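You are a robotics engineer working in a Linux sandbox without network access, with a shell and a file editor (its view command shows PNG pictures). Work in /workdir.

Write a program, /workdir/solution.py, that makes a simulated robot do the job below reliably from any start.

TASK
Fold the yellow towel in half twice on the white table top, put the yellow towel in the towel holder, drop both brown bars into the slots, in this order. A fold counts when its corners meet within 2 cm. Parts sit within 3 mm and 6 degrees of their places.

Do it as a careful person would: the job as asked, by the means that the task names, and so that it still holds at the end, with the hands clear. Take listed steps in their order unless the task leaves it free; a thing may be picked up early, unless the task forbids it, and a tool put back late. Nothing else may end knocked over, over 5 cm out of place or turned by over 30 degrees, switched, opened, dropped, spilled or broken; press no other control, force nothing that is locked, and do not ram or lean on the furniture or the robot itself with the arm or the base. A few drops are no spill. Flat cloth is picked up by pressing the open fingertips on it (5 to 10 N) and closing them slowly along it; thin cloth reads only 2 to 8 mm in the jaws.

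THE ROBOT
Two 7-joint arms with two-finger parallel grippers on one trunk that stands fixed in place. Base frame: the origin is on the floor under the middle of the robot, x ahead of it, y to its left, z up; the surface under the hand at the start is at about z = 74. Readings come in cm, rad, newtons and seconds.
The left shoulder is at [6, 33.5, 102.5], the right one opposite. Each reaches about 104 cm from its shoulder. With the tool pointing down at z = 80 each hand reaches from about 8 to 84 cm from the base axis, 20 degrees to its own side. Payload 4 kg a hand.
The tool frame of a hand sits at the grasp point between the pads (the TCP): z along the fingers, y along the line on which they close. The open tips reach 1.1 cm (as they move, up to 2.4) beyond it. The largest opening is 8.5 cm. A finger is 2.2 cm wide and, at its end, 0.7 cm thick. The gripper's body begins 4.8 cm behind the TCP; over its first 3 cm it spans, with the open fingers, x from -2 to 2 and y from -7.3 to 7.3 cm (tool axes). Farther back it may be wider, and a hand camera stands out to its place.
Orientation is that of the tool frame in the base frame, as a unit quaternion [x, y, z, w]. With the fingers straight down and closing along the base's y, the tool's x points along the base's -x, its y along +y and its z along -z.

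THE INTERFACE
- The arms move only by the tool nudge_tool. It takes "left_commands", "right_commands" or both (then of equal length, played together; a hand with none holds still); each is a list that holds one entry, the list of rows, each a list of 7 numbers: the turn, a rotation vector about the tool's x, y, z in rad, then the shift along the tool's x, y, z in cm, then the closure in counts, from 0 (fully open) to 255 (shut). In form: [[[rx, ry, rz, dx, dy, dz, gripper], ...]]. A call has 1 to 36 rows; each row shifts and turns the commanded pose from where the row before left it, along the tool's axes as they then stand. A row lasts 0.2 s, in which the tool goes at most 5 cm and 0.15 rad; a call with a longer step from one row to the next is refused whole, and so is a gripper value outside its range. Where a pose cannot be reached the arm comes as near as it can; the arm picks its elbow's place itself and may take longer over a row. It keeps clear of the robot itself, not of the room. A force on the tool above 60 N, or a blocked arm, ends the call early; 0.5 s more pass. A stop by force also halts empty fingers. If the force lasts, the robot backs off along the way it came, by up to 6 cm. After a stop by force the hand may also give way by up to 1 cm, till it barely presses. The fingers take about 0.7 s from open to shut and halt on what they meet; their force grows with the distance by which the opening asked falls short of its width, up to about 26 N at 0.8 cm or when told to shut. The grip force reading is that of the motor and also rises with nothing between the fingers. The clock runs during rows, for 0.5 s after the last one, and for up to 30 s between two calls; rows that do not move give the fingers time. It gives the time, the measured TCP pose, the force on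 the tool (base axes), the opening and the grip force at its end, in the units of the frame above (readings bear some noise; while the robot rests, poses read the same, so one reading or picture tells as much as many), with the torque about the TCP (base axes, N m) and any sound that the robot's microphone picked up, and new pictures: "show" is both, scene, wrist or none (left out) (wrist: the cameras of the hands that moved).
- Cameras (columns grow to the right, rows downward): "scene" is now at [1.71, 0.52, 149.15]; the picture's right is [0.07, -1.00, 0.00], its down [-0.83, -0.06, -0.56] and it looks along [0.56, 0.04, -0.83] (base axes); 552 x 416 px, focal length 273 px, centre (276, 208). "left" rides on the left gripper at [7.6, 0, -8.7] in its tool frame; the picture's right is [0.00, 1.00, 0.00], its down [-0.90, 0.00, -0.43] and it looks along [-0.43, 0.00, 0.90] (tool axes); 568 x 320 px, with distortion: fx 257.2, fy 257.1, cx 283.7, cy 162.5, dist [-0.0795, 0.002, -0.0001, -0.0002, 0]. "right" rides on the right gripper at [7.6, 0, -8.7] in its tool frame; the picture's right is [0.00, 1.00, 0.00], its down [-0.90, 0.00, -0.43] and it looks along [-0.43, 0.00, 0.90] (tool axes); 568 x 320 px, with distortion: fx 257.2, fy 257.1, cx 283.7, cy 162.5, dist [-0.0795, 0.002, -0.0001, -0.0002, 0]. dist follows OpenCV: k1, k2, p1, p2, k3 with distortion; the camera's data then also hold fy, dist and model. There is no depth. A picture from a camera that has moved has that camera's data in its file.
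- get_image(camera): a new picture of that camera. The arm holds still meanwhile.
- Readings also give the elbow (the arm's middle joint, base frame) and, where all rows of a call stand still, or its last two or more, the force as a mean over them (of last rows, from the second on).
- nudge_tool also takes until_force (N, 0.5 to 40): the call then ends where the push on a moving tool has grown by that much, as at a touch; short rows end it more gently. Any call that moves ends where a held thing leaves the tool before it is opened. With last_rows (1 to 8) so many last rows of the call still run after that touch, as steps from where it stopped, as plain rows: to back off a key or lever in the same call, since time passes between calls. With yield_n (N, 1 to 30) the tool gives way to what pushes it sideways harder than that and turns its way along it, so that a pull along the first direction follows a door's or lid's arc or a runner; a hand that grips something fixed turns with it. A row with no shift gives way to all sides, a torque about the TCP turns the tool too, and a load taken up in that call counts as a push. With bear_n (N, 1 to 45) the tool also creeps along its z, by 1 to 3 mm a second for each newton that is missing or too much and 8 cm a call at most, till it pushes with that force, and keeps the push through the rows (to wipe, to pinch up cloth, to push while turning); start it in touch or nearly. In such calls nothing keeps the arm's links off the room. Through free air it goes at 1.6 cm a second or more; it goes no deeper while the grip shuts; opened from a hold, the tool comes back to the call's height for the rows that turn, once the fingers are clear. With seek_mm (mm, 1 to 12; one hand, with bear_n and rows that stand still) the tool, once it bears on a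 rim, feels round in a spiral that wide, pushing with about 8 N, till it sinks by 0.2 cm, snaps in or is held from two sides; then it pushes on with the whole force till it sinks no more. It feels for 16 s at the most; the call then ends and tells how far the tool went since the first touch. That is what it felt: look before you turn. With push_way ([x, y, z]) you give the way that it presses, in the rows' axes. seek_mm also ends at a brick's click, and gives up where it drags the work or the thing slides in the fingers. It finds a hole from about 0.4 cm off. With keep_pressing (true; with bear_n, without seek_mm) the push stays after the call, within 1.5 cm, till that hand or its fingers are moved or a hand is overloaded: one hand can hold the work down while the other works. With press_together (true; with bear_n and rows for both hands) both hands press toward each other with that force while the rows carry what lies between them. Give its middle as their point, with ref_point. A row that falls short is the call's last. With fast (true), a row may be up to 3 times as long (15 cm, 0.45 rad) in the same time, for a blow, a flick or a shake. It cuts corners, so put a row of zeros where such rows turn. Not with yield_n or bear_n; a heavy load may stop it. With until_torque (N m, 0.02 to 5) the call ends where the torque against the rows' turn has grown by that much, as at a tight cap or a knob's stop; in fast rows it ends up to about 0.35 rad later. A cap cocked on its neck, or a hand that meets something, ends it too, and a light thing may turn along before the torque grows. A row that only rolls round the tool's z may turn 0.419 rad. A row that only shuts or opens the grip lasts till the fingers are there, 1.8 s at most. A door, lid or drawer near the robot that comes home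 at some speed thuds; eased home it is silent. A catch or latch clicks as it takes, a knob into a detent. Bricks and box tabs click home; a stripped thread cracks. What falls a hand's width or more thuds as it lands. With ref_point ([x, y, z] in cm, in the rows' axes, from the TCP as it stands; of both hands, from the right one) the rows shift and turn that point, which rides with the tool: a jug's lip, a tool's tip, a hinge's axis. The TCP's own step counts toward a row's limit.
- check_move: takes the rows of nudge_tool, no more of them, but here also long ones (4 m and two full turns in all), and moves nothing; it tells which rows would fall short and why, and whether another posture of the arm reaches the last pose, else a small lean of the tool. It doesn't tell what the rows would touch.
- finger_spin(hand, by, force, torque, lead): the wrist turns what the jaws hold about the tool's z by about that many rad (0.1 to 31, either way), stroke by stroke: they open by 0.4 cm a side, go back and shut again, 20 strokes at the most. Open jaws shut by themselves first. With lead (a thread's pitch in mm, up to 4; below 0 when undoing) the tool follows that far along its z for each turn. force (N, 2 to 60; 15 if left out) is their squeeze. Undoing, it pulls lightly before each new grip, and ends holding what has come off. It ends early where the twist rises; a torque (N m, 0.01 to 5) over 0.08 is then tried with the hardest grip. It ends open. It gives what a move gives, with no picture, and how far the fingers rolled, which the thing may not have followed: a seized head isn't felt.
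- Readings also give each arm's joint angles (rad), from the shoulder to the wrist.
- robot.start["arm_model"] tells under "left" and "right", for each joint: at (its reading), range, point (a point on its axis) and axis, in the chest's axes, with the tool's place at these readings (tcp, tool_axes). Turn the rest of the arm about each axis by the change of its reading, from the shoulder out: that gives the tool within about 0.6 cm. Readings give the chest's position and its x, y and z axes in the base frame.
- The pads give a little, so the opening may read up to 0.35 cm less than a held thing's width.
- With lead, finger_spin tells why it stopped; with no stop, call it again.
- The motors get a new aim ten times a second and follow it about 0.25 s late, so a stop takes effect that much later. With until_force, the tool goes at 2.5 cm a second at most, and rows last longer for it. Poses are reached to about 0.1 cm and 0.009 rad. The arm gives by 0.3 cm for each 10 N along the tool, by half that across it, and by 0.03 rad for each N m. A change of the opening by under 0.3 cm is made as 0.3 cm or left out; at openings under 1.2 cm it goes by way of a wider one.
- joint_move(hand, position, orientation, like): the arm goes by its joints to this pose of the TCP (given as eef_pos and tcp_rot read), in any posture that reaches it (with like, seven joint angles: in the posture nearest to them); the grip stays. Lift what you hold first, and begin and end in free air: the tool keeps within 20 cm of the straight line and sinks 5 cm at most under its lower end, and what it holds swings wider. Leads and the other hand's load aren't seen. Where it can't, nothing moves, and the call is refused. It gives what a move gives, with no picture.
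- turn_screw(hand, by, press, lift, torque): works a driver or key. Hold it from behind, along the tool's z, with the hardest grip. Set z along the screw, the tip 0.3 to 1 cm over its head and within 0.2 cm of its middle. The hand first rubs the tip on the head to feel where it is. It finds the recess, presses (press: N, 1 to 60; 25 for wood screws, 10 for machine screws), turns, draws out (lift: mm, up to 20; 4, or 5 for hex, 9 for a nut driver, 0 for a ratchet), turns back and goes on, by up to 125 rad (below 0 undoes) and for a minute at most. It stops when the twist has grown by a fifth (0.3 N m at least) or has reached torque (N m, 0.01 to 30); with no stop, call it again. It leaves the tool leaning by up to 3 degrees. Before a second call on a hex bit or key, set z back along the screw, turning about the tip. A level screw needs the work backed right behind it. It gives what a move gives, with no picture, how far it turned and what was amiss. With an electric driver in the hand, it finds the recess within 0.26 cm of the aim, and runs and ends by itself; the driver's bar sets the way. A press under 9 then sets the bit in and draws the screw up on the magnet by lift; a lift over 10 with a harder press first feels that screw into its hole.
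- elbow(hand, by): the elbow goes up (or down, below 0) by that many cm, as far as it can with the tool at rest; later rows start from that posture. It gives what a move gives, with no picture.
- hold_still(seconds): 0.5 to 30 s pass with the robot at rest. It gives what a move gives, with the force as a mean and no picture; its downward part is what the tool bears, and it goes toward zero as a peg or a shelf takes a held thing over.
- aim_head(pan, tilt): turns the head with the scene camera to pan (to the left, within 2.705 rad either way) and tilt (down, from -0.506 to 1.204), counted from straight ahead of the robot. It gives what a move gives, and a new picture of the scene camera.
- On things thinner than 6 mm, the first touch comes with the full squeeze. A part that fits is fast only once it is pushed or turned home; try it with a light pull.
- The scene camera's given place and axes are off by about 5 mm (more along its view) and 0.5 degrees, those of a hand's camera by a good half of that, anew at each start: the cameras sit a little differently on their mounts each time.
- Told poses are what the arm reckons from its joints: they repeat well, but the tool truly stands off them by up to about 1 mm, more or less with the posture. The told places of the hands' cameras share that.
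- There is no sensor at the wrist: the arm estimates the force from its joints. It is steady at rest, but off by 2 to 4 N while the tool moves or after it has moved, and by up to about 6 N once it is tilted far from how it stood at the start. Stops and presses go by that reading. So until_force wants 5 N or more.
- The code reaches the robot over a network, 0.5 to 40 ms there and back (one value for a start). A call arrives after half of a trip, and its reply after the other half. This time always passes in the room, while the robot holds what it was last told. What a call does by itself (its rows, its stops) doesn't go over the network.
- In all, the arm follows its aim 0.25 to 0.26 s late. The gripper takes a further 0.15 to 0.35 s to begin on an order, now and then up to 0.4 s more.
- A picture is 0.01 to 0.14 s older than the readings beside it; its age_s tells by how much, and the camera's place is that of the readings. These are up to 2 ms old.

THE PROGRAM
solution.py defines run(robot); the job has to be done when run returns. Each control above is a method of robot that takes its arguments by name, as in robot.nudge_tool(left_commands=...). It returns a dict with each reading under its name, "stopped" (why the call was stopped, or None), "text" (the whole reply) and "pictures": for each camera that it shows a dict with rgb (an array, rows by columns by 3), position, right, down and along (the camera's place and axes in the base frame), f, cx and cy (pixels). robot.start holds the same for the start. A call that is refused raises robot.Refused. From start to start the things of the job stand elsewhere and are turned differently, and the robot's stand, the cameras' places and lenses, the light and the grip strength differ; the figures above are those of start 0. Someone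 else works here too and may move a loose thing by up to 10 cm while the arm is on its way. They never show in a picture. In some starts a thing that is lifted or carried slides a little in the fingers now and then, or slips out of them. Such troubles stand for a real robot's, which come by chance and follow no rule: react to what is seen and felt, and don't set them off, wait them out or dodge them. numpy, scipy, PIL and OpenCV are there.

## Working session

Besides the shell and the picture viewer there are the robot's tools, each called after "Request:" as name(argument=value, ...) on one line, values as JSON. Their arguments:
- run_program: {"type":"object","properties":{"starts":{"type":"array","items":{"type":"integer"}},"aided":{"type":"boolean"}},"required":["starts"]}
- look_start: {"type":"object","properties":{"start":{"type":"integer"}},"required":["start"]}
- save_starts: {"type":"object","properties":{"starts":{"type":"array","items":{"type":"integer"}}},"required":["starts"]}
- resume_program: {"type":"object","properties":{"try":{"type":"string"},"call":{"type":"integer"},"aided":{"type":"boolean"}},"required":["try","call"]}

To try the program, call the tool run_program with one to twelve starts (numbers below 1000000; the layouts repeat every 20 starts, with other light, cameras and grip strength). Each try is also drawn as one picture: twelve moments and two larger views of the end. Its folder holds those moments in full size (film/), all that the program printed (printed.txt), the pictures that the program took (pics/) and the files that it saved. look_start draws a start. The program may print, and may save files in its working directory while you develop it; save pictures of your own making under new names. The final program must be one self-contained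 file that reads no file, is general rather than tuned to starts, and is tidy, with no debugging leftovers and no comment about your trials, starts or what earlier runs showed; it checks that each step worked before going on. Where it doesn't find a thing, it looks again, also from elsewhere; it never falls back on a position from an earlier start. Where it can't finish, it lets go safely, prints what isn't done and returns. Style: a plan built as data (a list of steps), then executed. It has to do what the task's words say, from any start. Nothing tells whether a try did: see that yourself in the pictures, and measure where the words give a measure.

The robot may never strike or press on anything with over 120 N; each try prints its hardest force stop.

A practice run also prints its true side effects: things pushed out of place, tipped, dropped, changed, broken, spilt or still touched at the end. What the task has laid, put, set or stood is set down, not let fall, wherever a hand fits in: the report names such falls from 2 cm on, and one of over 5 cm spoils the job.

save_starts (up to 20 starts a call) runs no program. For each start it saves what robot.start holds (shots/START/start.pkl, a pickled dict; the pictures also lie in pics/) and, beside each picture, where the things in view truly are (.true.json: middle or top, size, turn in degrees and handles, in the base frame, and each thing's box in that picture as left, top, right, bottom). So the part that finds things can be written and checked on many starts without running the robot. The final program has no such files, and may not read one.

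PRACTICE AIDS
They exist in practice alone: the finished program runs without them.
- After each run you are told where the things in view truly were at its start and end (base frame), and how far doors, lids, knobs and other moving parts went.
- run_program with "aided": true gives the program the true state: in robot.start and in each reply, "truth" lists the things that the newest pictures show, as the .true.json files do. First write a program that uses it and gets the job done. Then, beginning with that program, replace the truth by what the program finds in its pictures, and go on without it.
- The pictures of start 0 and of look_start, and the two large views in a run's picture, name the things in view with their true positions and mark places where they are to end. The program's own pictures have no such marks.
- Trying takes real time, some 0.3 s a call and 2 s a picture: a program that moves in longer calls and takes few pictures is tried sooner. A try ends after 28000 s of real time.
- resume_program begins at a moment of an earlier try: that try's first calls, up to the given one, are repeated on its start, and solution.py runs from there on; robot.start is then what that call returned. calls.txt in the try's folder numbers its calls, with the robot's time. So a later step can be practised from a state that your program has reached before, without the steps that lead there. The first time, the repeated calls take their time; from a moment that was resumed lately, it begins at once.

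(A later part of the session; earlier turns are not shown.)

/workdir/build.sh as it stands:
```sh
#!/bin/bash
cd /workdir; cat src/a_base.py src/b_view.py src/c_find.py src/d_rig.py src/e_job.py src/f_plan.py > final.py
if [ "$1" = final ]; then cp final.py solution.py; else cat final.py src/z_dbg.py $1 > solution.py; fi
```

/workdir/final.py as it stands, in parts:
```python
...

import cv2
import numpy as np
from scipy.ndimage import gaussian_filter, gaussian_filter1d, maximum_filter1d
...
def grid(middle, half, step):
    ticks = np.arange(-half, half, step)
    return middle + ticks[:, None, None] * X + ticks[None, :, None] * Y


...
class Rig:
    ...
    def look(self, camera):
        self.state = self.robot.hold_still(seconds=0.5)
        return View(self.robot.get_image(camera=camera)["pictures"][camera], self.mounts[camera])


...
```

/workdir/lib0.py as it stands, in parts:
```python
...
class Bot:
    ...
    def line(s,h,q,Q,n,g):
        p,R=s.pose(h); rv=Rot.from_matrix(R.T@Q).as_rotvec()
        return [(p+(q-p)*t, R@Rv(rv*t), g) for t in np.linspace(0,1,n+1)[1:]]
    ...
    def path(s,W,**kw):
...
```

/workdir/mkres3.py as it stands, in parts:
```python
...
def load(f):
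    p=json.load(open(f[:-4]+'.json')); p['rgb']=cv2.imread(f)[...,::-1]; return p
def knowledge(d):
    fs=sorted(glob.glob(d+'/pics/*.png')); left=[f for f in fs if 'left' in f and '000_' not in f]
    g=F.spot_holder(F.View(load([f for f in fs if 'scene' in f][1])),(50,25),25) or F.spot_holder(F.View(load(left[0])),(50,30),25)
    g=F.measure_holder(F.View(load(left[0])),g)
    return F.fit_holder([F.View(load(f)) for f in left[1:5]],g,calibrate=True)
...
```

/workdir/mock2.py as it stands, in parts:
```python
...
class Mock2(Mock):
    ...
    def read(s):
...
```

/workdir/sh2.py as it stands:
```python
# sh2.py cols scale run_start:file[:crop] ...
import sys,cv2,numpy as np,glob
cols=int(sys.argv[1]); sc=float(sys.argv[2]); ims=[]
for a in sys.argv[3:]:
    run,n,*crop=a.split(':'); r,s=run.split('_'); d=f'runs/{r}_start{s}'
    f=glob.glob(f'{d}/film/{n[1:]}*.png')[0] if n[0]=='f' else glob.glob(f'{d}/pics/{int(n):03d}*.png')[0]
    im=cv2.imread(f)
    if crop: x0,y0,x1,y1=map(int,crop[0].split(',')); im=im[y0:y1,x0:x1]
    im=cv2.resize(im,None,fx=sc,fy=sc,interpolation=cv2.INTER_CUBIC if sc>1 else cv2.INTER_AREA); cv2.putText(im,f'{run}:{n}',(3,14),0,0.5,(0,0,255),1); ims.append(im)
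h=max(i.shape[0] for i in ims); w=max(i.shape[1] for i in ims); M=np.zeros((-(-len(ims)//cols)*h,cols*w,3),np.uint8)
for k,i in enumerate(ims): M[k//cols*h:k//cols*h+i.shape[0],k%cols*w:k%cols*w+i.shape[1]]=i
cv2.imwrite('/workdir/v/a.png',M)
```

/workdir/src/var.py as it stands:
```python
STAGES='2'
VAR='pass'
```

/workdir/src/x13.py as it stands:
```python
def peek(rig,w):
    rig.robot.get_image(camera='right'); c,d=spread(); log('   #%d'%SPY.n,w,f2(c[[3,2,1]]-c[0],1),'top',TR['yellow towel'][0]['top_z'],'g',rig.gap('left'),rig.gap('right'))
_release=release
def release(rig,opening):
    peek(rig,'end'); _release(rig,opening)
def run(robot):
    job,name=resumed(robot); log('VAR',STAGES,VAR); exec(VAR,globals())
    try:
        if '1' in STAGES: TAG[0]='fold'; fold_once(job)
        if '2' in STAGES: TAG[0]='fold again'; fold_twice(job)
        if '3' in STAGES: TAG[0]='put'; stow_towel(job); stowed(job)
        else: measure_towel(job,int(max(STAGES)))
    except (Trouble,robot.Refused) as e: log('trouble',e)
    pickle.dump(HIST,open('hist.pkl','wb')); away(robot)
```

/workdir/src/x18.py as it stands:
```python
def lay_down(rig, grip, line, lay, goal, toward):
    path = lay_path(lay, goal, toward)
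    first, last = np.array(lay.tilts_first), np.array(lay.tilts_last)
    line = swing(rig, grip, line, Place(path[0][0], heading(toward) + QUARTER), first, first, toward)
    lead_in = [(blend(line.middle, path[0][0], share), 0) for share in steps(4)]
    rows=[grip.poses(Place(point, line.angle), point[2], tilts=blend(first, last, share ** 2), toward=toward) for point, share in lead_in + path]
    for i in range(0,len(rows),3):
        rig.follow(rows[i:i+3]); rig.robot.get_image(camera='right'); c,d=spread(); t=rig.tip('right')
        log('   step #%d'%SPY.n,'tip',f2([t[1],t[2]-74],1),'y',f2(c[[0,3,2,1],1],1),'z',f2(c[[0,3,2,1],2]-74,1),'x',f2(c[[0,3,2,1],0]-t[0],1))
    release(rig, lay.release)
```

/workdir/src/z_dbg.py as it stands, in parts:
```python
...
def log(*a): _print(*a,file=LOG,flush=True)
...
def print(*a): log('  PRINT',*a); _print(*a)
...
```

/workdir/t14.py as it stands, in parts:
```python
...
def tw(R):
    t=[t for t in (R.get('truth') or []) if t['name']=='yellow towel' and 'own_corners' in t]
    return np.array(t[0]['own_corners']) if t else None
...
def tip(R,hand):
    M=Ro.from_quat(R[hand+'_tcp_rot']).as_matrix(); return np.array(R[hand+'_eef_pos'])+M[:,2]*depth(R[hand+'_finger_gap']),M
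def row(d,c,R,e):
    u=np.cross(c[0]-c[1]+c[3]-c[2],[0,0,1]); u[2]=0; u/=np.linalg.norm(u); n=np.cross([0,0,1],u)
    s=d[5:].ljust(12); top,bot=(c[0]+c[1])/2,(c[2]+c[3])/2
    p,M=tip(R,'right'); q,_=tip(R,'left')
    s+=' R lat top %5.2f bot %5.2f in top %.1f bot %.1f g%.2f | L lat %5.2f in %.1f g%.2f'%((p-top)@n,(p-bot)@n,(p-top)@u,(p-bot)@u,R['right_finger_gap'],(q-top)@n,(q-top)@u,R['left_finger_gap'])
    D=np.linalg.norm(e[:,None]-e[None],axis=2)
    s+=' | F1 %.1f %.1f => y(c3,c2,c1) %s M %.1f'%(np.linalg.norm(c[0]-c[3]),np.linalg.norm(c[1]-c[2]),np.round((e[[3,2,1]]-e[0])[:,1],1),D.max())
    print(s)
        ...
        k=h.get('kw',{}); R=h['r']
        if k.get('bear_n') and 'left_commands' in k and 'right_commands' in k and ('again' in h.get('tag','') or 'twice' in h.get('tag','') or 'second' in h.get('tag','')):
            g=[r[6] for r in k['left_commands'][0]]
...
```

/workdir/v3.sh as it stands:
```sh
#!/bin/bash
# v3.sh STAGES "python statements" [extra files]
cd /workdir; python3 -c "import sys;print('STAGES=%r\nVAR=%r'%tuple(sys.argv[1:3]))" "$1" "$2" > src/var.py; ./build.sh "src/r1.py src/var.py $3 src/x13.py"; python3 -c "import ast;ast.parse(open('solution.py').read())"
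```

```bash
cd /workdir && cat runs/079*/log.txt; ls runs/079*/pics | grep png | tr '\n' ' '
```

```text
075_200:42
VAR 2 pass
 #4 towel sides [20.0,29.6,20.6,29.4] mid-err [0.0,0.1] own [[0.8,0.0,-0.1],[0.3,-29.6,-0.1],[-0.3,-30.0,0.1]] F1 0.8 0.7 M 30.0 top 75.4
   #12 gaps 0.48 0.53 5.5 6.1
   #14 hang [[0.8,0.1,-0.1],[0.8,-26.3,-0.1],[0.4,-26.6,0.1]] gaps 0.48 0.53 5.4 5.7
   #16 hang [[0.2,-0.4,0.1],[0.3,-1.5,0.0],[0.1,-1.7,0.1]] gaps 0.48 0.53 5.3 5.3
   step #19 tip [21.9,16.3] y [23.6,23.4,20.5,20.3] z [3.0,3.1,3.0,3.1] x [-1.5,-1.2,-1.1,-1.4]
   step #21 tip [21.0,14.4] y [21.5,21.1,18.8,18.6] z [1.1,1.2,1.2,1.3] x [-1.6,-1.4,-1.2,-1.5]
   step #23 tip [19.0,12.7] y [22.4,21.9,20.4,19.5] z [0.1,0.1,0.1,0.1] x [-1.4,-1.1,-1.1,-1.5]
   step #25 tip [16.1,12.7] y [20.1,19.6,18.8,17.8] z [0.1,0.1,0.1,0.1] x [-1.6,-1.3,-1.2,-1.5]
   step #27 tip [14.2,12.1] y [18.7,18.2,17.6,16.6] z [0.1,0.1,0.1,0.1] x [-1.6,-1.3,-1.2,-1.5]
   step #29 tip [11.2,9.2] y [18.7,18.2,17.6,16.7] z [0.5,0.3,0.2,0.1] x [-1.6,-1.3,-1.1,-1.5]
   step #31 tip [8.3,6.5] y [18.7,18.2,17.6,16.7] z [0.5,0.4,0.2,0.1] x [-1.5,-1.2,-1.1,-1.4]
   step #33 tip [5.5,3.7] y [18.3,17.8,17.2,16.3] z [0.5,0.4,0.2,0.1] x [-1.6,-1.4,-1.2,-1.6]
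   step #35 tip [3.5,3.2] y [16.5,16.1,15.4,14.6] z [0.6,0.4,0.2,0.1] x [-1.6,-1.4,-1.2,-1.6]
   step #37 tip [1.4,2.8] y [14.6,14.2,13.6,12.7] z [0.6,0.4,0.2,0.1] x [-1.6,-1.4,-1.2,-1.6]
   step #39 tip [-0.3,0.9] y [13.1,12.9,12.9,12.1] z [0.6,0.4,0.2,0.1] x [-1.6,-1.3,-1.0,-1.4]
   #40 end [[0.3,-0.2,-0.2],[0.6,-0.2,-0.4],[0.2,-1.0,-0.5]] top 76.3 g 0.53 0.53
 #48 towel sides [20.7,14.9,21.2,15.0] mid-err [0.1,-0.0] own [[0.2,-0.3,-0.2],[0.6,-0.3,-0.4],[0.2,-1.1,-0.5]] F1 0.4 0.9 M 1.2 top 75.5
055_left.png 059_left.png 063_left.png 070_right.png 072_right.png 074_right.png 078_right.png 080_right.png 082_right.png 084_right.png 086_right.png 089_right.png 091_right.png 093_right.png 095_right.png 097_right.png 099_right.png 100_right.png 110_left.png 115_right.png 116_scene.png 
```

```bash
cd /workdir && cat > src/x19.py <<'EOF'
TAIL={}
def lay_path(lay, goal, toward):
    runs, heights = np.transpose(lay.landing)
    tail=np.array(TAIL.get(lay.hang) or [(0,3.2),(lay.drag,3.2),(lay.drag+2.3,0.9)])
    runs = np.r_[runs, runs[-1] + 1.05 * (heights[-1] - tail[0,1]) + tail[:,0]]
    heights = np.r_[heights, tail[:,1]]
    start = goal + toward * (lay.hang - lay.length / 2 - runs[-1])
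    return [(start + toward * run + Z * np.interp(run, runs, heights), run / runs[-1])
            for run in np.unique(np.r_[np.linspace(0, runs[-1], int(runs[-1] / 0.9)), runs].round(2))]
EOF
./v3.sh 2 "TAIL[13.1]=[(0,3.2),(1,3.2),(3.3,0.9),(8.3,0.9)]" "src/x18.py src/x19.py"
```

```text
(no output)
```

Request:
resume_program(try="075_start200", call=42, aided=true)

```text
start 200: the program ran to its end; ended at 154 s after 57 calls; force stops 0; side effects: none; picture: runs/080_start200/film.png
truly, at the start (base frame, cm): yellow towel middle [60.0, -1.5, 74.1], its own corners [[74.6, 19.3, 74.1], [45.4, 19.3, 74.1], [45.4, -22.1, 74.1], [74.7, -22.4, 74.1]], 99% lying open; white table top top [73.5, -21.5, 74.0], turned 90.0 degrees; towel holder top [59.0, 35.5, 74.8], turned 90.0 degrees; holder bar middle [58.5, -27.9, 75.0], turned -179.0 degrees; holder bar middle [60.3, -37.7, 75.0], turned 179.0 degrees; towel holder middle [59.0, 35.5, 77.0], turned -90.0 degrees; teal mailer left inner wall middle [53.5, -43.8, 74.1], turned to 0.0 degrees (shut 90.0, open 0.0); teal mailer left wall top middle [53.5, -46.7, 74.1], turned to 0.0 degrees (shut 90.0, open 0.0); teal mailer left outer wall middle [53.5, -49.7, 74.1], turned to -0.0 degrees (shut 90.0, open 0.0); teal mailer left front ear middle [45.6, -50.4, 74.1], turned to -0.0 degrees (shut 90.0, open 0.0); teal mailer left back ear middle [61.4, -50.4, 74.1], turned to 0.0 degrees (shut 90.0, open 0.0)
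truly, at the end (base frame, cm): yellow towel middle [56.9, 5.7, 74.4], its own corners [[46.6, 13.0, 74.6], [46.9, 12.2, 74.1], [47.3, 12.7, 74.2], [46.8, 12.8, 74.4]], 26% lying open; white table top top [73.5, -21.5, 74.0], turned 90.0 degrees; towel holder top [59.0, 35.5, 74.8], turned 90.0 degrees; holder bar middle [58.5, -27.9, 75.0], turned -179.0 degrees; holder bar middle [60.3, -37.7, 75.0], turned 179.0 degrees; towel holder middle [59.0, 35.5, 77.0], turned -90.0 degrees
truly, parts that move: teal mailer left inner wall turns from 90 (shut) to 0 (open) degrees: 0 at the start, 0 to 0 on the way, 0 at the end; teal mailer left wall top turns from 90 (shut) to 0 (open) degrees: 0 at the start, 0 to 0 on the way, 0 at the end; teal mailer left outer wall turns from 90 (shut) to 0 (open) degrees: -0 at the start, -0 to -0 on the way, -0 at the end; teal mailer left front ear turns from 90 (shut) to 0 (open) degrees: -0 at the start, -0 to -0 on the way, -0 at the end; teal mailer left back ear turns from 90 (shut) to 0 (open) degrees: 0 at the start, 0 to 0 on the way, 0 at the end; teal mailer left lid wing turns from 90 (shut) to 0 (open) degrees: 0 at the start, 0 to 0 on the way, 0 at the end; teal mailer front wall turns from 90 (shut) to 0 (open) degrees: 0 at the start, 0 to 0 on the way, 0 at the end; teal mailer right front ear turns from 90 (shut) to 0 (open) degrees: -0 at the start, -0 to -0 on the way, -0 at the end
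```

```bash
cd /workdir && tail -n +7 runs/080*/log.txt; ls runs/080*/pics | grep png | tr '\n' ' '
```

```text
   step #19 tip [25.0,16.3] y [24.6,24.3,23.2,23.1] z [3.1,3.2,3.0,3.2] x [-1.1,-1.2,-1.1,-1.5]
   step #21 tip [24.0,14.5] y [23.4,23.3,22.3,22.1] z [1.3,1.4,1.1,1.3] x [-0.6,-1.3,-1.1,-1.5]
   step #23 tip [22.1,12.8] y [23.5,22.8,22.5,22.1] z [0.1,0.1,0.1,0.1] x [-0.4,-1.2,-0.9,-1.3]
   step #25 tip [19.4,12.8] y [23.1,22.7,22.1,21.6] z [0.1,0.1,0.1,0.1] x [-1.1,-1.2,-1.1,-1.4]
   step #27 tip [17.4,12.2] y [22.1,21.7,20.6,19.9] z [0.1,0.1,0.1,0.1] x [-1.4,-1.3,-1.1,-1.5]
   step #29 tip [14.7,9.6] y [22.2,21.8,20.6,19.9] z [0.2,0.1,0.1,0.1] x [-1.4,-1.3,-1.1,-1.6]
   step #31 tip [11.8,6.9] y [22.0,21.6,20.5,19.8] z [0.6,0.4,0.2,0.1] x [-1.4,-1.3,-1.2,-1.6]
   step #33 tip [8.9,4.2] y [21.4,21.1,20.0,19.4] z [0.6,0.4,0.2,0.1] x [-1.3,-1.3,-1.1,-1.5]
   step #35 tip [7.2,3.3] y [20.1,19.9,18.8,18.2] z [0.6,0.4,0.2,0.1] x [-1.4,-1.3,-1.2,-1.6]
   step #37 tip [5.2,1.5] y [18.7,18.5,17.8,17.2] z [0.6,0.4,0.2,0.1] x [-1.4,-1.2,-1.0,-1.4]
   step #39 tip [3.3,0.9] y [16.8,16.6,16.4,15.9] z [0.6,0.4,0.2,0.1] x [-1.6,-1.3,-0.9,-1.4]
   step #41 tip [0.5,0.9] y [13.9,13.7,13.6,13.1] z [0.6,0.4,0.2,0.1] x [-1.6,-1.4,-0.9,-1.3]
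   step #43 tip [-0.4,0.8] y [13.0,12.8,12.7,12.2] z [0.6,0.4,0.2,0.1] x [-1.5,-1.3,-0.8,-1.2]
   #44 end [[0.2,-0.2,-0.2],[0.7,-0.3,-0.4],[0.3,-0.8,-0.5]] top 76.2 g 0.48 0.53
 #52 towel sides [20.8,14.9,21.1,15.1] mid-err [0.1,-0.0] own [[0.2,-0.2,-0.2],[0.7,-0.3,-0.4],[0.3,-0.8,-0.5]] F1 0.3 0.6 M 1.0 top 75.5
055_left.png 059_left.png 063_left.png 070_right.png 072_right.png 074_right.png 078_right.png 080_right.png 082_right.png 084_right.png 086_right.png 089_right.png 091_right.png 093_right.png 095_right.png 097_right.png 099_right.png 102_right.png 104_right.png 105_right.png 114_left.png 119_right.png 120_scene.png 
```

```bash
cd /workdir && cat > idx.py <<'EOF'
# idx.py run_start [from] : calls with picture files
import sys,glob,re,json
r,s=sys.argv[1].split('_'); d=f'runs/{r}_start{s}'; a=int(sys.argv[2]) if len(sys.argv)>2 else 0
fs=[f for f in sorted(glob.glob(d+'/pics/*.png')) if '/000_' not in f]; out=[]; k=0
for l in open(d+'/calls.txt'):
    n,t,_,name=l.split()[:4]
    if name in('get_image','aim_head'):
        f=fs[k]; k+=1; j=json.load(open(f[:-4]+'.json'))
        if int(n)>=a: out.append('%s@%d:%s%s(%d,%d,%d)'%(n,float(t),f.split('/')[-1][:3],f.split('_')[-1][0],*j['position']) if 'scene' not in f else '%s@%d:%ss'%(n,float(t),f.split('/')[-1][:3]))
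print(' '.join(out))
EOF
for s in 205 201 206 209; do echo s$s; python3 idx.py 075_$s 88; done
```

```text
s205
90@199:114l(49,25,101) 92@201:116s 97@210:121r(29,-25,95) 100@212:125r(28,-20,95) 116@243:143l(45,-3,95) 119@245:146l(49,-3,95) 128@259:156l(49,26,101) 130@260:158s 135@266:163l(47,-10,95) 138@268:166l(52,-10,95) 147@283:176l(54,33,93) 157@298:187l(49,26,101) 161@302:191l(49,31,99) 164@304:194l(54,30,99) 167@307:198l(50,27,100) 170@309:201l(55,28,100) 175@313:206l(50,27,100) 178@314:209l(55,27,100) 194@338:226l(45,-4,95) 197@340:230l(49,-3,95) 206@354:239l(54,32,93) 216@369:250l(49,26,101) 220@372:254l(49,30,99) 223@374:257l(54,30,99) 226@377:261l(50,27,100) 229@379:264l(55,27,100) 234@382:269l(50,27,100) 237@384:272l(55,27,100) 253@408:289l(45,-3,95) 256@410:292l(50,-4,95) 265@424:302l(55,33,93) 275@440:312l(49,26,101) 279@444:317l(49,30,99) 282@446:320l(54,30,99) 285@449:323l(50,28,100) 288@451:326l(55,28,100) 293@455:331l(50,27,100) 296@457:334l(55,28,100) 312@481:351l(45,-3,95) 315@483:354l(50,-3,95) 324@497:364l(54,33,93) 334@518:374l(49,26,101) 338@522:379l(51,26,99) 341@524:382l(56,26,99) 343@525:384s 348@538:389r(66,-18,95) 351@540:392r(67,-23,95) 367@572:409l(45,-3,95) 370@574:412l(50,-3,95) 379@588:422l(43,32,93) 382@591:425l(48,25,102) 391@604:434l(49,25,101) 395@608:438l(36,27,99) 398@610:441l(42,26,99) 402@614:446l(49,27,99) 405@616:449l(54,27,99)
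s201
94@199:116l(38,15,101) 96@201:118s 101@208:123r(37,-36,95) 104@210:126r(37,-31,95) 112@222:135l(38,15,101) 114@223:137s 120@231:143r(45,-40,95) 123@233:146r(45,-35,95) 134@252:159l(38,15,101) 136@253:161s 142@266:167l(46,-20,95) 145@268:171l(50,-18,95) 154@282:181l(45,22,93) 163@295:190l(38,15,101) 167@298:195l(39,16,99) 170@300:198l(44,16,99) 172@302:200s 177@310:205r(25,-33,95) 180@312:208r(25,-38,95) 191@332:220l(39,15,101) 195@335:224l(40,16,99) 198@337:228l(45,16,99) 200@338:230s 206@351:236l(42,-17,95) 209@353:239l(46,-16,95) 218@367:249l(32,22,92) 227@379:259l(38,15,101) 231@383:263l(39,16,99) 234@385:266l(44,15,99) 238@390:270l(27,17,99) 241@392:273l(32,17,99)
s206
90@199:114l(48,20,101) 92@200:116s 97@208:121r(30,-30,95) 100@210:125r(30,-25,95) 103@213:128r(29,-28,94) 106@215:131r(29,-23,94) 122@246:149l(44,-9,95) 125@248:152l(49,-9,95) 134@261:162l(48,20,101) 136@262:164s 141@268:169l(48,-18,95) 144@270:172l(53,-18,95) 153@285:182l(54,27,93) 162@298:192l(48,20,101) 166@301:196l(50,21,99) 169@303:199l(55,22,99) 171@304:201s 176@313:206r(38,-38,95) 179@315:209r(40,-33,95) 182@317:212r(36,-36,94) 185@319:215r(38,-31,95) 201@351:233l(44,-9,95) 204@353:236l(49,-9,95) 213@367:246l(42,27,93) 222@378:255l(48,20,101) 226@382:259l(50,21,99) 229@384:262l(55,21,99) 233@388:267l(38,21,99) 236@390:270l(43,21,99)
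s209
90@203:114l(43,15,101) 92@204:116s 97@216:122r(51,-27,95) 100@218:125r(52,-32,95) 116@249:143l(44,-14,95) 119@251:146l(49,-14,95) 128@265:156l(49,22,93) 138@286:167l(43,15,101) 142@289:171l(44,17,99) 145@291:174l(49,17,99) 147@293:177s 152@302:182r(30,-35,95) 155@304:185r(29,-40,95) 171@337:203l(45,-14,95) 174@339:206l(49,-14,95) 183@353:216l(37,22,93) 193@370:227l(43,15,101) 197@374:231l(31,17,99) 200@376:234l(36,16,99) 204@380:238l(44,17,99) 207@382:241l(49,17,99)
```

```bash
cd /workdir && python3 sh2.py 3 0.8 075_205:143 075_205:146 075_205:156 075_205:166 075_205:176 075_205:187 075_205:239 075_205:250 075_205:302 075_205:312 075_205:364 075_205:374
```

```text
(no output)
```

View /workdir/v/a.png

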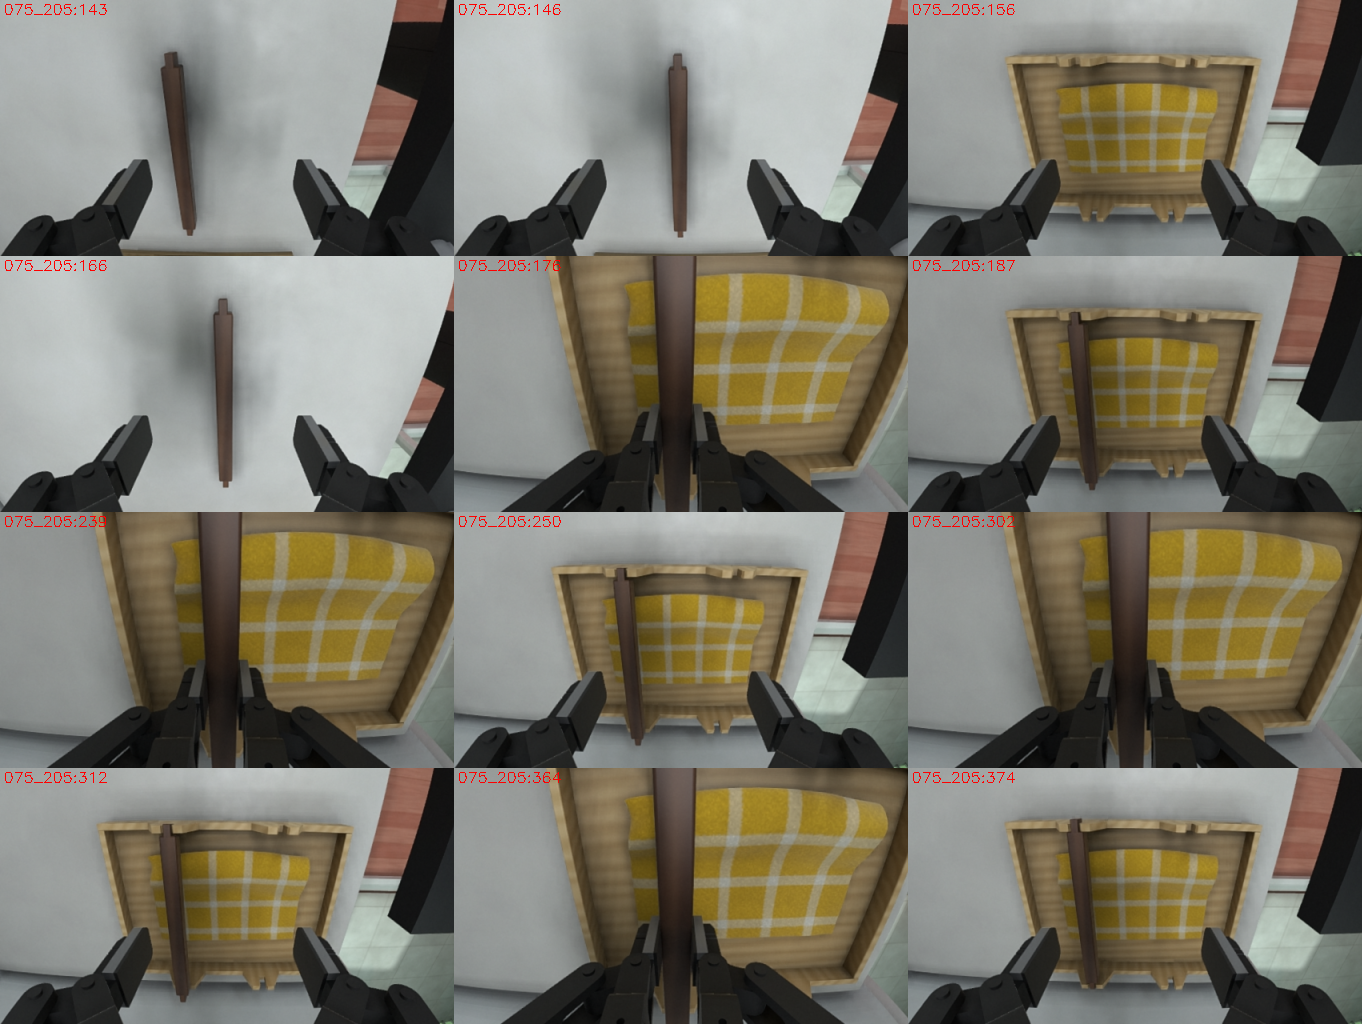

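```bash
cd /workdir && cat > t31.py <<'EOF'
import sys,re,glob,pickle,numpy as np
for run in sys.argv[1:]:
  for d in sorted(glob.glob(f'runs/{run}_start*'),key=lambda d:int(d.split('start')[1])):
    L=open(d+'/log.txt').read().split('\n'); H=pickle.load(open(d+'/hist.pkl','rb')); out=[]; look=None
    for i,l in enumerate(L):
        m=re.search(r'#(\d+) holder (\[.*?\])',l); b=re.search(r'bar left (\[.*?\]) err (\[.*?\])',L[i-1])
        if m and not(b and eval(b[1])[2]<76): look=eval(m[2])
        if m and b and eval(b[1])[2]<76:
            n=int(m[1]); nxt=H[n:n+6]; ins=[h for h in nxt if h['kw'].get('until_force')==5]
            if not ins: continue
            st=ins[0]['r']; seek=any(h['kw'].get('seek_mm') for h in nxt); e=eval(m[2]); be=eval(b[2])
            out.append('look %5.2f line %5.2f bar %5.2f => %5.2f x %5.2f %s'%(look[1],e[1],be[1],e[1]-be[1],e[0],('SEEK' if seek else 'stop' if st['stopped'] else '    ')))
    print(d[5:].replace('start','').ljust(8),' | '.join(out))
EOF
python3 t31.py 071 029 2>&1 | cut -c1-220; grep -o "mount.*" runs/071*/log.txt | cut -c10-; python3 - <<'EOF'
import sys; sys.path.insert(0,'/workdir')
import mkres3,numpy as np
for s in range(200,210):
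    p,m=mkres3.knowledge(f'/workdir/runs/075_start{s}'); print(s,p.middle[:2].round(2),np.degrees(m[:3]).round(2),m[3:].round(2))
EOF
```

```text
071_92   look  0.05 line  0.20 bar  0.13 =>  0.07 x -0.08 SEEK | look  0.06 line  0.30 bar  0.03 =>  0.27 x -0.09 SEEK | look  0.03 line -0.17 bar  0.01 => -0.18 x -0.01 SEEK
071_93   look -0.06 line -0.09 bar -0.15 =>  0.06 x -0.06      | look -0.09 line -0.00 bar -0.02 =>  0.02 x -0.03     
071_94   look -0.01 line  0.07 bar -0.09 =>  0.16 x -0.04      | look  0.03 line  0.01 bar  0.04 => -0.03 x -0.04 SEEK
071_95   look  0.14 line  0.19 bar  0.12 =>  0.07 x -0.03 SEEK | look  0.11 line  0.08 bar  0.20 => -0.12 x -0.01     
071_96   look  0.12 line  0.28 bar  0.15 =>  0.13 x -0.08      | look  0.13 line -0.02 bar  0.15 => -0.17 x -0.08 SEEK
071_97   look  0.18 line  0.21 bar  0.03 =>  0.18 x -0.06 SEEK | look  0.15 line -0.02 bar  0.13 => -0.15 x  0.00 SEEK
071_98   look  0.05 line -0.07 bar  0.13 => -0.20 x -0.05 SEEK | look  0.08 line  0.11 bar 15.57 => -15.46 x -0.05 SEEK
071_99   look  0.21 line  0.22 bar  0.24 => -0.02 x -0.04      | look  0.17 line  0.18 bar  0.19 => -0.01 x -0.01     
071_100  look  0.11 line  0.22 bar -0.06 =>  0.28 x -0.11 SEEK | look  0.08 line -0.03 bar  0.10 => -0.13 x  0.01 SEEK
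071_101  look  0.10 line  0.07 bar  0.03 =>  0.04 x -0.08      | look  0.10 line  0.21 bar  0.14 =>  0.07 x -0.07     
071_102  look  0.06 line -0.03 bar  0.05 => -0.08 x -0.10      | look  0.07 line  0.21 bar  0.11 =>  0.10 x -0.06     
071_103  look  0.02 line  0.15 bar  0.04 =>  0.11 x -0.12 SEEK | look  0.02 line -0.07 bar  0.05 => -0.12 x -0.05 SEEK
029_20   look  0.16 line  0.15 bar  0.12 =>  0.03 x  0.05      | look  0.18 line  0.13 bar  0.09 =>  0.04 x  0.05     
029_21   look  0.04 line  0.07 bar  0.11 => -0.04 x  0.04      | look  0.04 line  0.03 bar  0.14 => -0.11 x  0.04     
029_22   look  0.15 line  0.21 bar  0.17 =>  0.04 x -0.11      | look  0.11 line  0.16 bar  0.22 => -0.06 x -0.07     
029_23   look  0.08 line  0.08 bar  0.13 => -0.05 x  0.00 stop | look  0.12 line  0.08 bar  0.07 =>  0.01 x -0.01     
029_24   
029_25   look  0.16 line  0.18 bar  0.22 => -0.04 x  0.04     
029_26   look  0.02 line  0.01 bar  0.02 => -0.01 x  0.01      | look  0.01 line  0.03 bar  0.01 =>  0.02 x  0.02     
029_27   look  0.04 line  0.07 bar 23.08 => -23.01 x -0.15 SEEK | look  0.07 line  0.09 bar 29.26 => -29.17 x -0.13     
029_28   look  0.11 line  0.12 bar  2.72 => -2.60 x  0.06      | look  0.11 line  0.08 bar  0.04 =>  0.04 x  0.02     
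029_29   look  0.07 line  0.10 bar -0.01 =>  0.11 x  0.04      | look  0.09 line  0.10 bar  0.12 => -0.02 x  0.06 stop | look  0.06 line  0.09 bar  0.09 =>  0.00 x  0.05      | look  0.06 line  0.10 bar  0.05 =>  0.05 x 
029_30   
029_31   look  0.18 line  0.17 bar  0.17 =>  0.00 x -0.10      | look  0.15 line  0.20 bar  0.12 =>  0.08 x -0.11     
start100/log.txt:mount [-0.04,0.29,0.02] [-0.07,0.11,0.53]
start101/log.txt:mount [-0.09,-0.14,0.24] [0.28,-0.04,0.31]
start102/log.txt:mount [-0.02,0.12,-0.15] [0.31,0.13,0.07]
start103/log.txt:mount [-0.29,-0.1,-0.23] [-0.02,-0.2,0.25]
start92/log.txt:mount [-0.21,0.37,-0.12] [-0.35,-0.09,-0.12]
start93/log.txt:mount [-0.1,-0.27,0.03] [0.49,-0.43,-0.72]
start94/log.txt:mount [0.25,0.19,0.56] [0.29,0.35,0.16]
start95/log.txt:mount [-0.16,0.26,-0.25] [0.4,0.2,0.55]
start96/log.txt:mount [-0.35,0.43,-0.01] [-0.11,-0.11,-0.34]
start97/log.txt:mount [-0.18,0.22,0.05] [0.31,-0.16,-0.55]
start98/log.txt:mount [0.04,-0.12,0.05] [-0.3,0.12,0.38]
start99/log.txt:mount [0.03,-0.2,-0.02] [0.1,-0.14,-0.01]
200 [59.13 35.68] [-0.   -0.35  0.24] [0.44 0.05 0.28]
201 [38.98 30.46] [-0.03  0.15  0.17] [ 0.09  0.07 -0.18]
202 [39.04 35.49] [ 0.07 -0.18  0.23] [-0.26  0.18 -0.09]
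203 [54.04 40.54] [ 0.13  0.34 -0.1 ] [-0.09 -0.17 -0.14]
204 [44.06 30.58] [-0.02  0.04  0.02] [ 0.1  -0.44 -0.  ]
205 [48.92 40.65] [-0.14  0.22 -0.06] [0.21 0.25 0.04]
206 [48.85 35.45] [ 0.08  0.02 -0.29] [-0.17 -0.15  0.18]
207 [53.9  25.56] [ 0.05  0.02 -0.06] [-0.12  0.16 -0.48]
208 [43.99 30.66] [ 0.02 -0.18  0.09] [ 0.02 -0.11 -0.07]
209 [43.94 30.56] [-0.22  0.45  0.17] [-0.31 -0.08  0.27]
```

```bash
cd /workdir && cat > t32.py <<'EOF'
import sys,pickle,glob,numpy as np
from t14 import tw,tip
import matplotlib; matplotlib.use('Agg'); import matplotlib.pyplot as plt
rows=[]
for d in sorted(glob.glob('runs/0[4-9]*')):
    try: H=pickle.load(open(d+'/hist.pkl','rb'))
    except Exception: continue
    for i,h in enumerate(H):
        k=h['kw']
        if not(k.get('bear_n') and 'left_commands' in k and 'right_commands' in k and 'put' in h['tag']): continue
        g=[r[6] for r in k['left_commands'][0]]
        if not(g[-1]>250 and g[0]<60) or h['r'].get('stopped'): continue
        try:
            c=[tw(x['r']) for x in H[:i] if x['pic'] and tw(x['r']) is not None][-1]
            E=[(tw(x['r']),H[j+i-1]['r']) for j,x in enumerate(H[i:]) if x['pic'] and tw(x['r']) is not None]
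            R0=H[i-1]['r']; p,_=tip(R0,'right'); q,_=tip(R0,'left'); u=(q-p)*[1,1,0]; u/=np.linalg.norm(u); n=np.cross([0,0,1],u)
            ln=abs((c-p)@n)-R0['right_finger_gap']/2; e,R=[x for x in E if x[0][:,2].min()>80][0]; t,_=tip(R,'right')
            hang=np.hypot((e-t)@n,(e-t)[:,2]); rows.append((d[5:],ln,hang,R0['right_finger_gap'],k['bear_n'],(p-c)@u))
        except Exception as x: pass
print(len(rows)); pickle.dump(rows,open('v/trows.pkl','wb'))
fig,ax=plt.subplots(2,2,figsize=(12,9))
for a,j in zip(ax.ravel(),(0,3,2,1)):
    a.scatter([r[1][j] for r in rows],[r[2][j] for r in rows],c=[int(r[0][:3]) for r in rows],s=18); a.set_title('c%d'%j); a.grid(); a.set_xlim(2,9); a.set_ylim(3,10)
plt.tight_layout(); plt.savefig('v/a.png',dpi=80)
EOF
python3 t32.py
```

```text
Traceback (most recent call last):
  File "/workdir/t32.py", line 3, in <module>
    import matplotlib; matplotlib.use('Agg'); import matplotlib.pyplot as plt
    ^^^^^^^^^^^^^^^^^
ModuleNotFoundError: No module named 'matplotlib'
```

```bash
cd /workdir && python3 - <<'EOF'
s=open('t32.py').read()
s=s.replace("import matplotlib; matplotlib.use('Agg'); import matplotlib.pyplot as plt\n","import cv2\n")
s=s[:s.index("fig,ax=")]+'''im=np.full((900,1000,3),255,np.uint8)
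for k,j in enumerate((0,3,2,1)):
    ox,oy=k%2*500,k//2*450; P=lambda x,y:(int(ox+20+(x-2)*65),int(oy+430-(y-3)*60))
    for v in range(2,10): cv2.line(im,P(v,3),P(v,10),(210,)*3); cv2.putText(im,str(v),P(v,2.75),0,0.4,(0,0,0))
    for v in range(3,11): cv2.line(im,P(2,v),P(9,v),(210,)*3); cv2.putText(im,str(v),P(1.75,v),0,0.4,(0,0,0))
    cv2.putText(im,'c%d'%j,P(2.2,9.5),0,0.8,(0,0,0))
    for r in rows: cv2.circle(im,P(r[1][j],r[2][j]),3,(0,0,255) if int(r[0][:3])>=70 else (255,0,0),-1)
cv2.imwrite('v/a.png',im)
'''
open('t32.py','w').write(s)
EOF
python3 t32.py
```

```text
53
```

View /workdir/v/a.png

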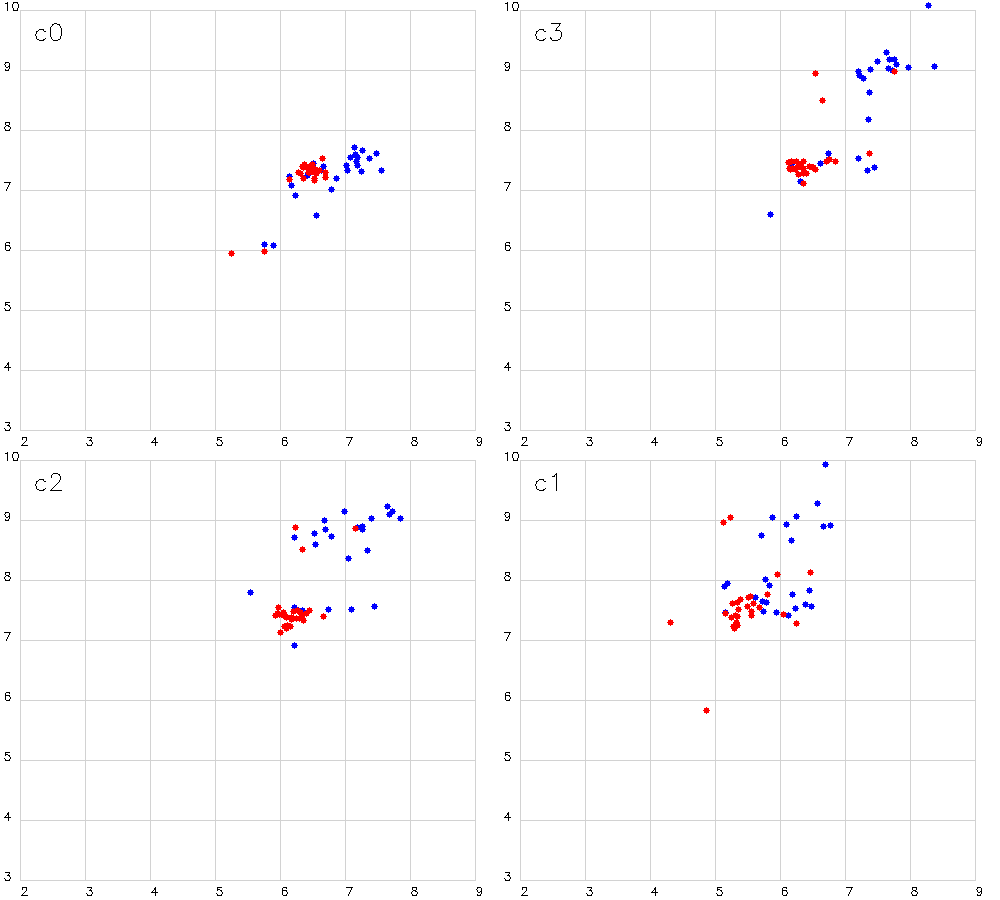

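```bash
cd /workdir && cat > t33.py <<'EOF'
import pickle,re,numpy as np
rows=pickle.load(open('v/trows.pkl','rb')); A=[]
for name,ln,hang,g,b,ins in rows:
    if int(name[:3])<70: continue
    L=open(f'runs/{name}/log.txt').read(); m=re.findall(r'towel sides (\[.*?\]) mid-err (\[.*?\])',L)[-1]; s=eval(m[0])
    A.append([s[1],*ln[[0,3,2,1]]]); print(name.replace('start',''),s[1],s[3],eval(m[1])[1],ln[[0,3,2,1]].round(2),hang[[0,3,2,1]].round(1))
A=np.array(A); A=A[(A[:,1]>6)&(A[:,0]<15.5)]; print(A.mean(0).round(2),A.std(0).round(2),(A[:,1:]-A[:,:1]).std(0).round(2))
EOF
python3 t33.py
```

```text
070_80 14.9 15.2 -0.3 [6.55 6.36 6.07 5.25] [7.3 7.4 7.2 7.4]
070_81 14.8 15.1 -0.1 [6.37 6.18 5.98 5.27] [7.4 7.5 7.5 7.6]
070_82 14.9 15.0 -0.2 [6.55 6.36 6.36 5.56] [7.3 7.3 7.3 7.4]
070_83 14.9 15.0 -0.3 [6.71 6.72 6.32 5.81] [7.2 7.5 7.5 7.8]
070_84 15.6 14.4 0.1 [5.76 7.37 6.66 6.26] [6.  7.6 7.4 7.3]
070_85 16.2 14.7 0.1 [6.14 7.77 7.17 6.47] [7.2 9.  8.9 8.1]
070_86 15.0 15.1 -0.1 [6.61 6.52 6.12 5.31] [7.3 7.4 7.2 7.4]
070_87 14.8 15.0 -0.2 [6.51 6.31 6.21 5.5 ] [7.3 7.4 7.5 7.6]
070_88 14.7 14.8 -0.2 [6.28 6.29 6.1  4.31] [7.3 7.3 7.2 7.3]
070_91 15.4 15.1 0.2 [5.25 6.86 6.26 6.06] [5.9 7.5 7.5 7.4]
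071_100 14.9 15.1 -0.2 [6.5  6.41 6.01 5.29] [7.4 7.3 7.1 7.2]
071_101 14.8 15.0 -0.1 [6.34 6.15 5.96 5.54] [7.4 7.4 7.4 7.7]
071_102 14.9 15.2 -0.4 [6.56 6.36 6.17 5.57] [7.3 7.1 7.2 7.5]
071_103 14.9 14.9 -0.3 [6.47 6.27 6.18 5.16] [7.3 7.4 7.3 7.4]
071_92 15.0 15.1 -0.2 [6.49 6.29 6.3  5.29] [7.4 7.4 7.4 7.2]
071_93 14.8 15.1 -0.3 [6.65 6.45 6.26 5.35] [7.5 7.4 7.4 7.2]
071_94 14.9 15.0 -0.4 [6.7 6.5 6.4 5.6] [7.3 7.4 7.4 7.6]
071_95 14.9 15.1 -0.1 [6.39 6.19 6.   5.39] [7.4 7.4 7.4 7.7]
071_96 15.2 15.1 -0.0 [6.43 6.54 6.24 5.13] [7.4 8.9 8.9 9. ]
071_97 15.0 14.9 -0.1 [6.46 6.36 6.06 5.36] [7.3 7.5 7.4 7.5]
071_98 15.1 15.1 0.0 [6.36 6.76 6.46 5.96] [7.2 7.5 7.5 8.1]
071_99 14.8 15.0 -0.1 [6.44 6.25 6.05 5.34] [7.3 7.5 7.5 7.6]
072_99 14.8 15.0 -0.1 [6.44 6.24 6.05 5.34] [7.4 7.3 7.4 7.4]
073_96 15.1 15.2 -0.0 [6.53 6.65 6.34 5.24] [7.2 8.5 8.5 9. ]
074_101 14.8 15.1 -0.1 [6.49 6.29 6.1  5.69] [7.4 7.4 7.4 7.5]
076_200 14.9 15.1 -0.0 [6.36 6.17 6.18 4.86] [7.4 7.3 7.4 5.8]
077_200 14.9 15.0 -0.0 [6.32 6.13 5.93 5.52] [7.3 7.5 7.4 7.7]
078_200 15.1 15.0 -0.0 [6.53 6.54 6.35 5.34] [7.2 7.3 7.4 7.3]
[14.91  6.48  6.37  6.17  5.36] [0.12 0.11 0.17 0.15 0.31] [0.15 0.14 0.13 0.31]
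```

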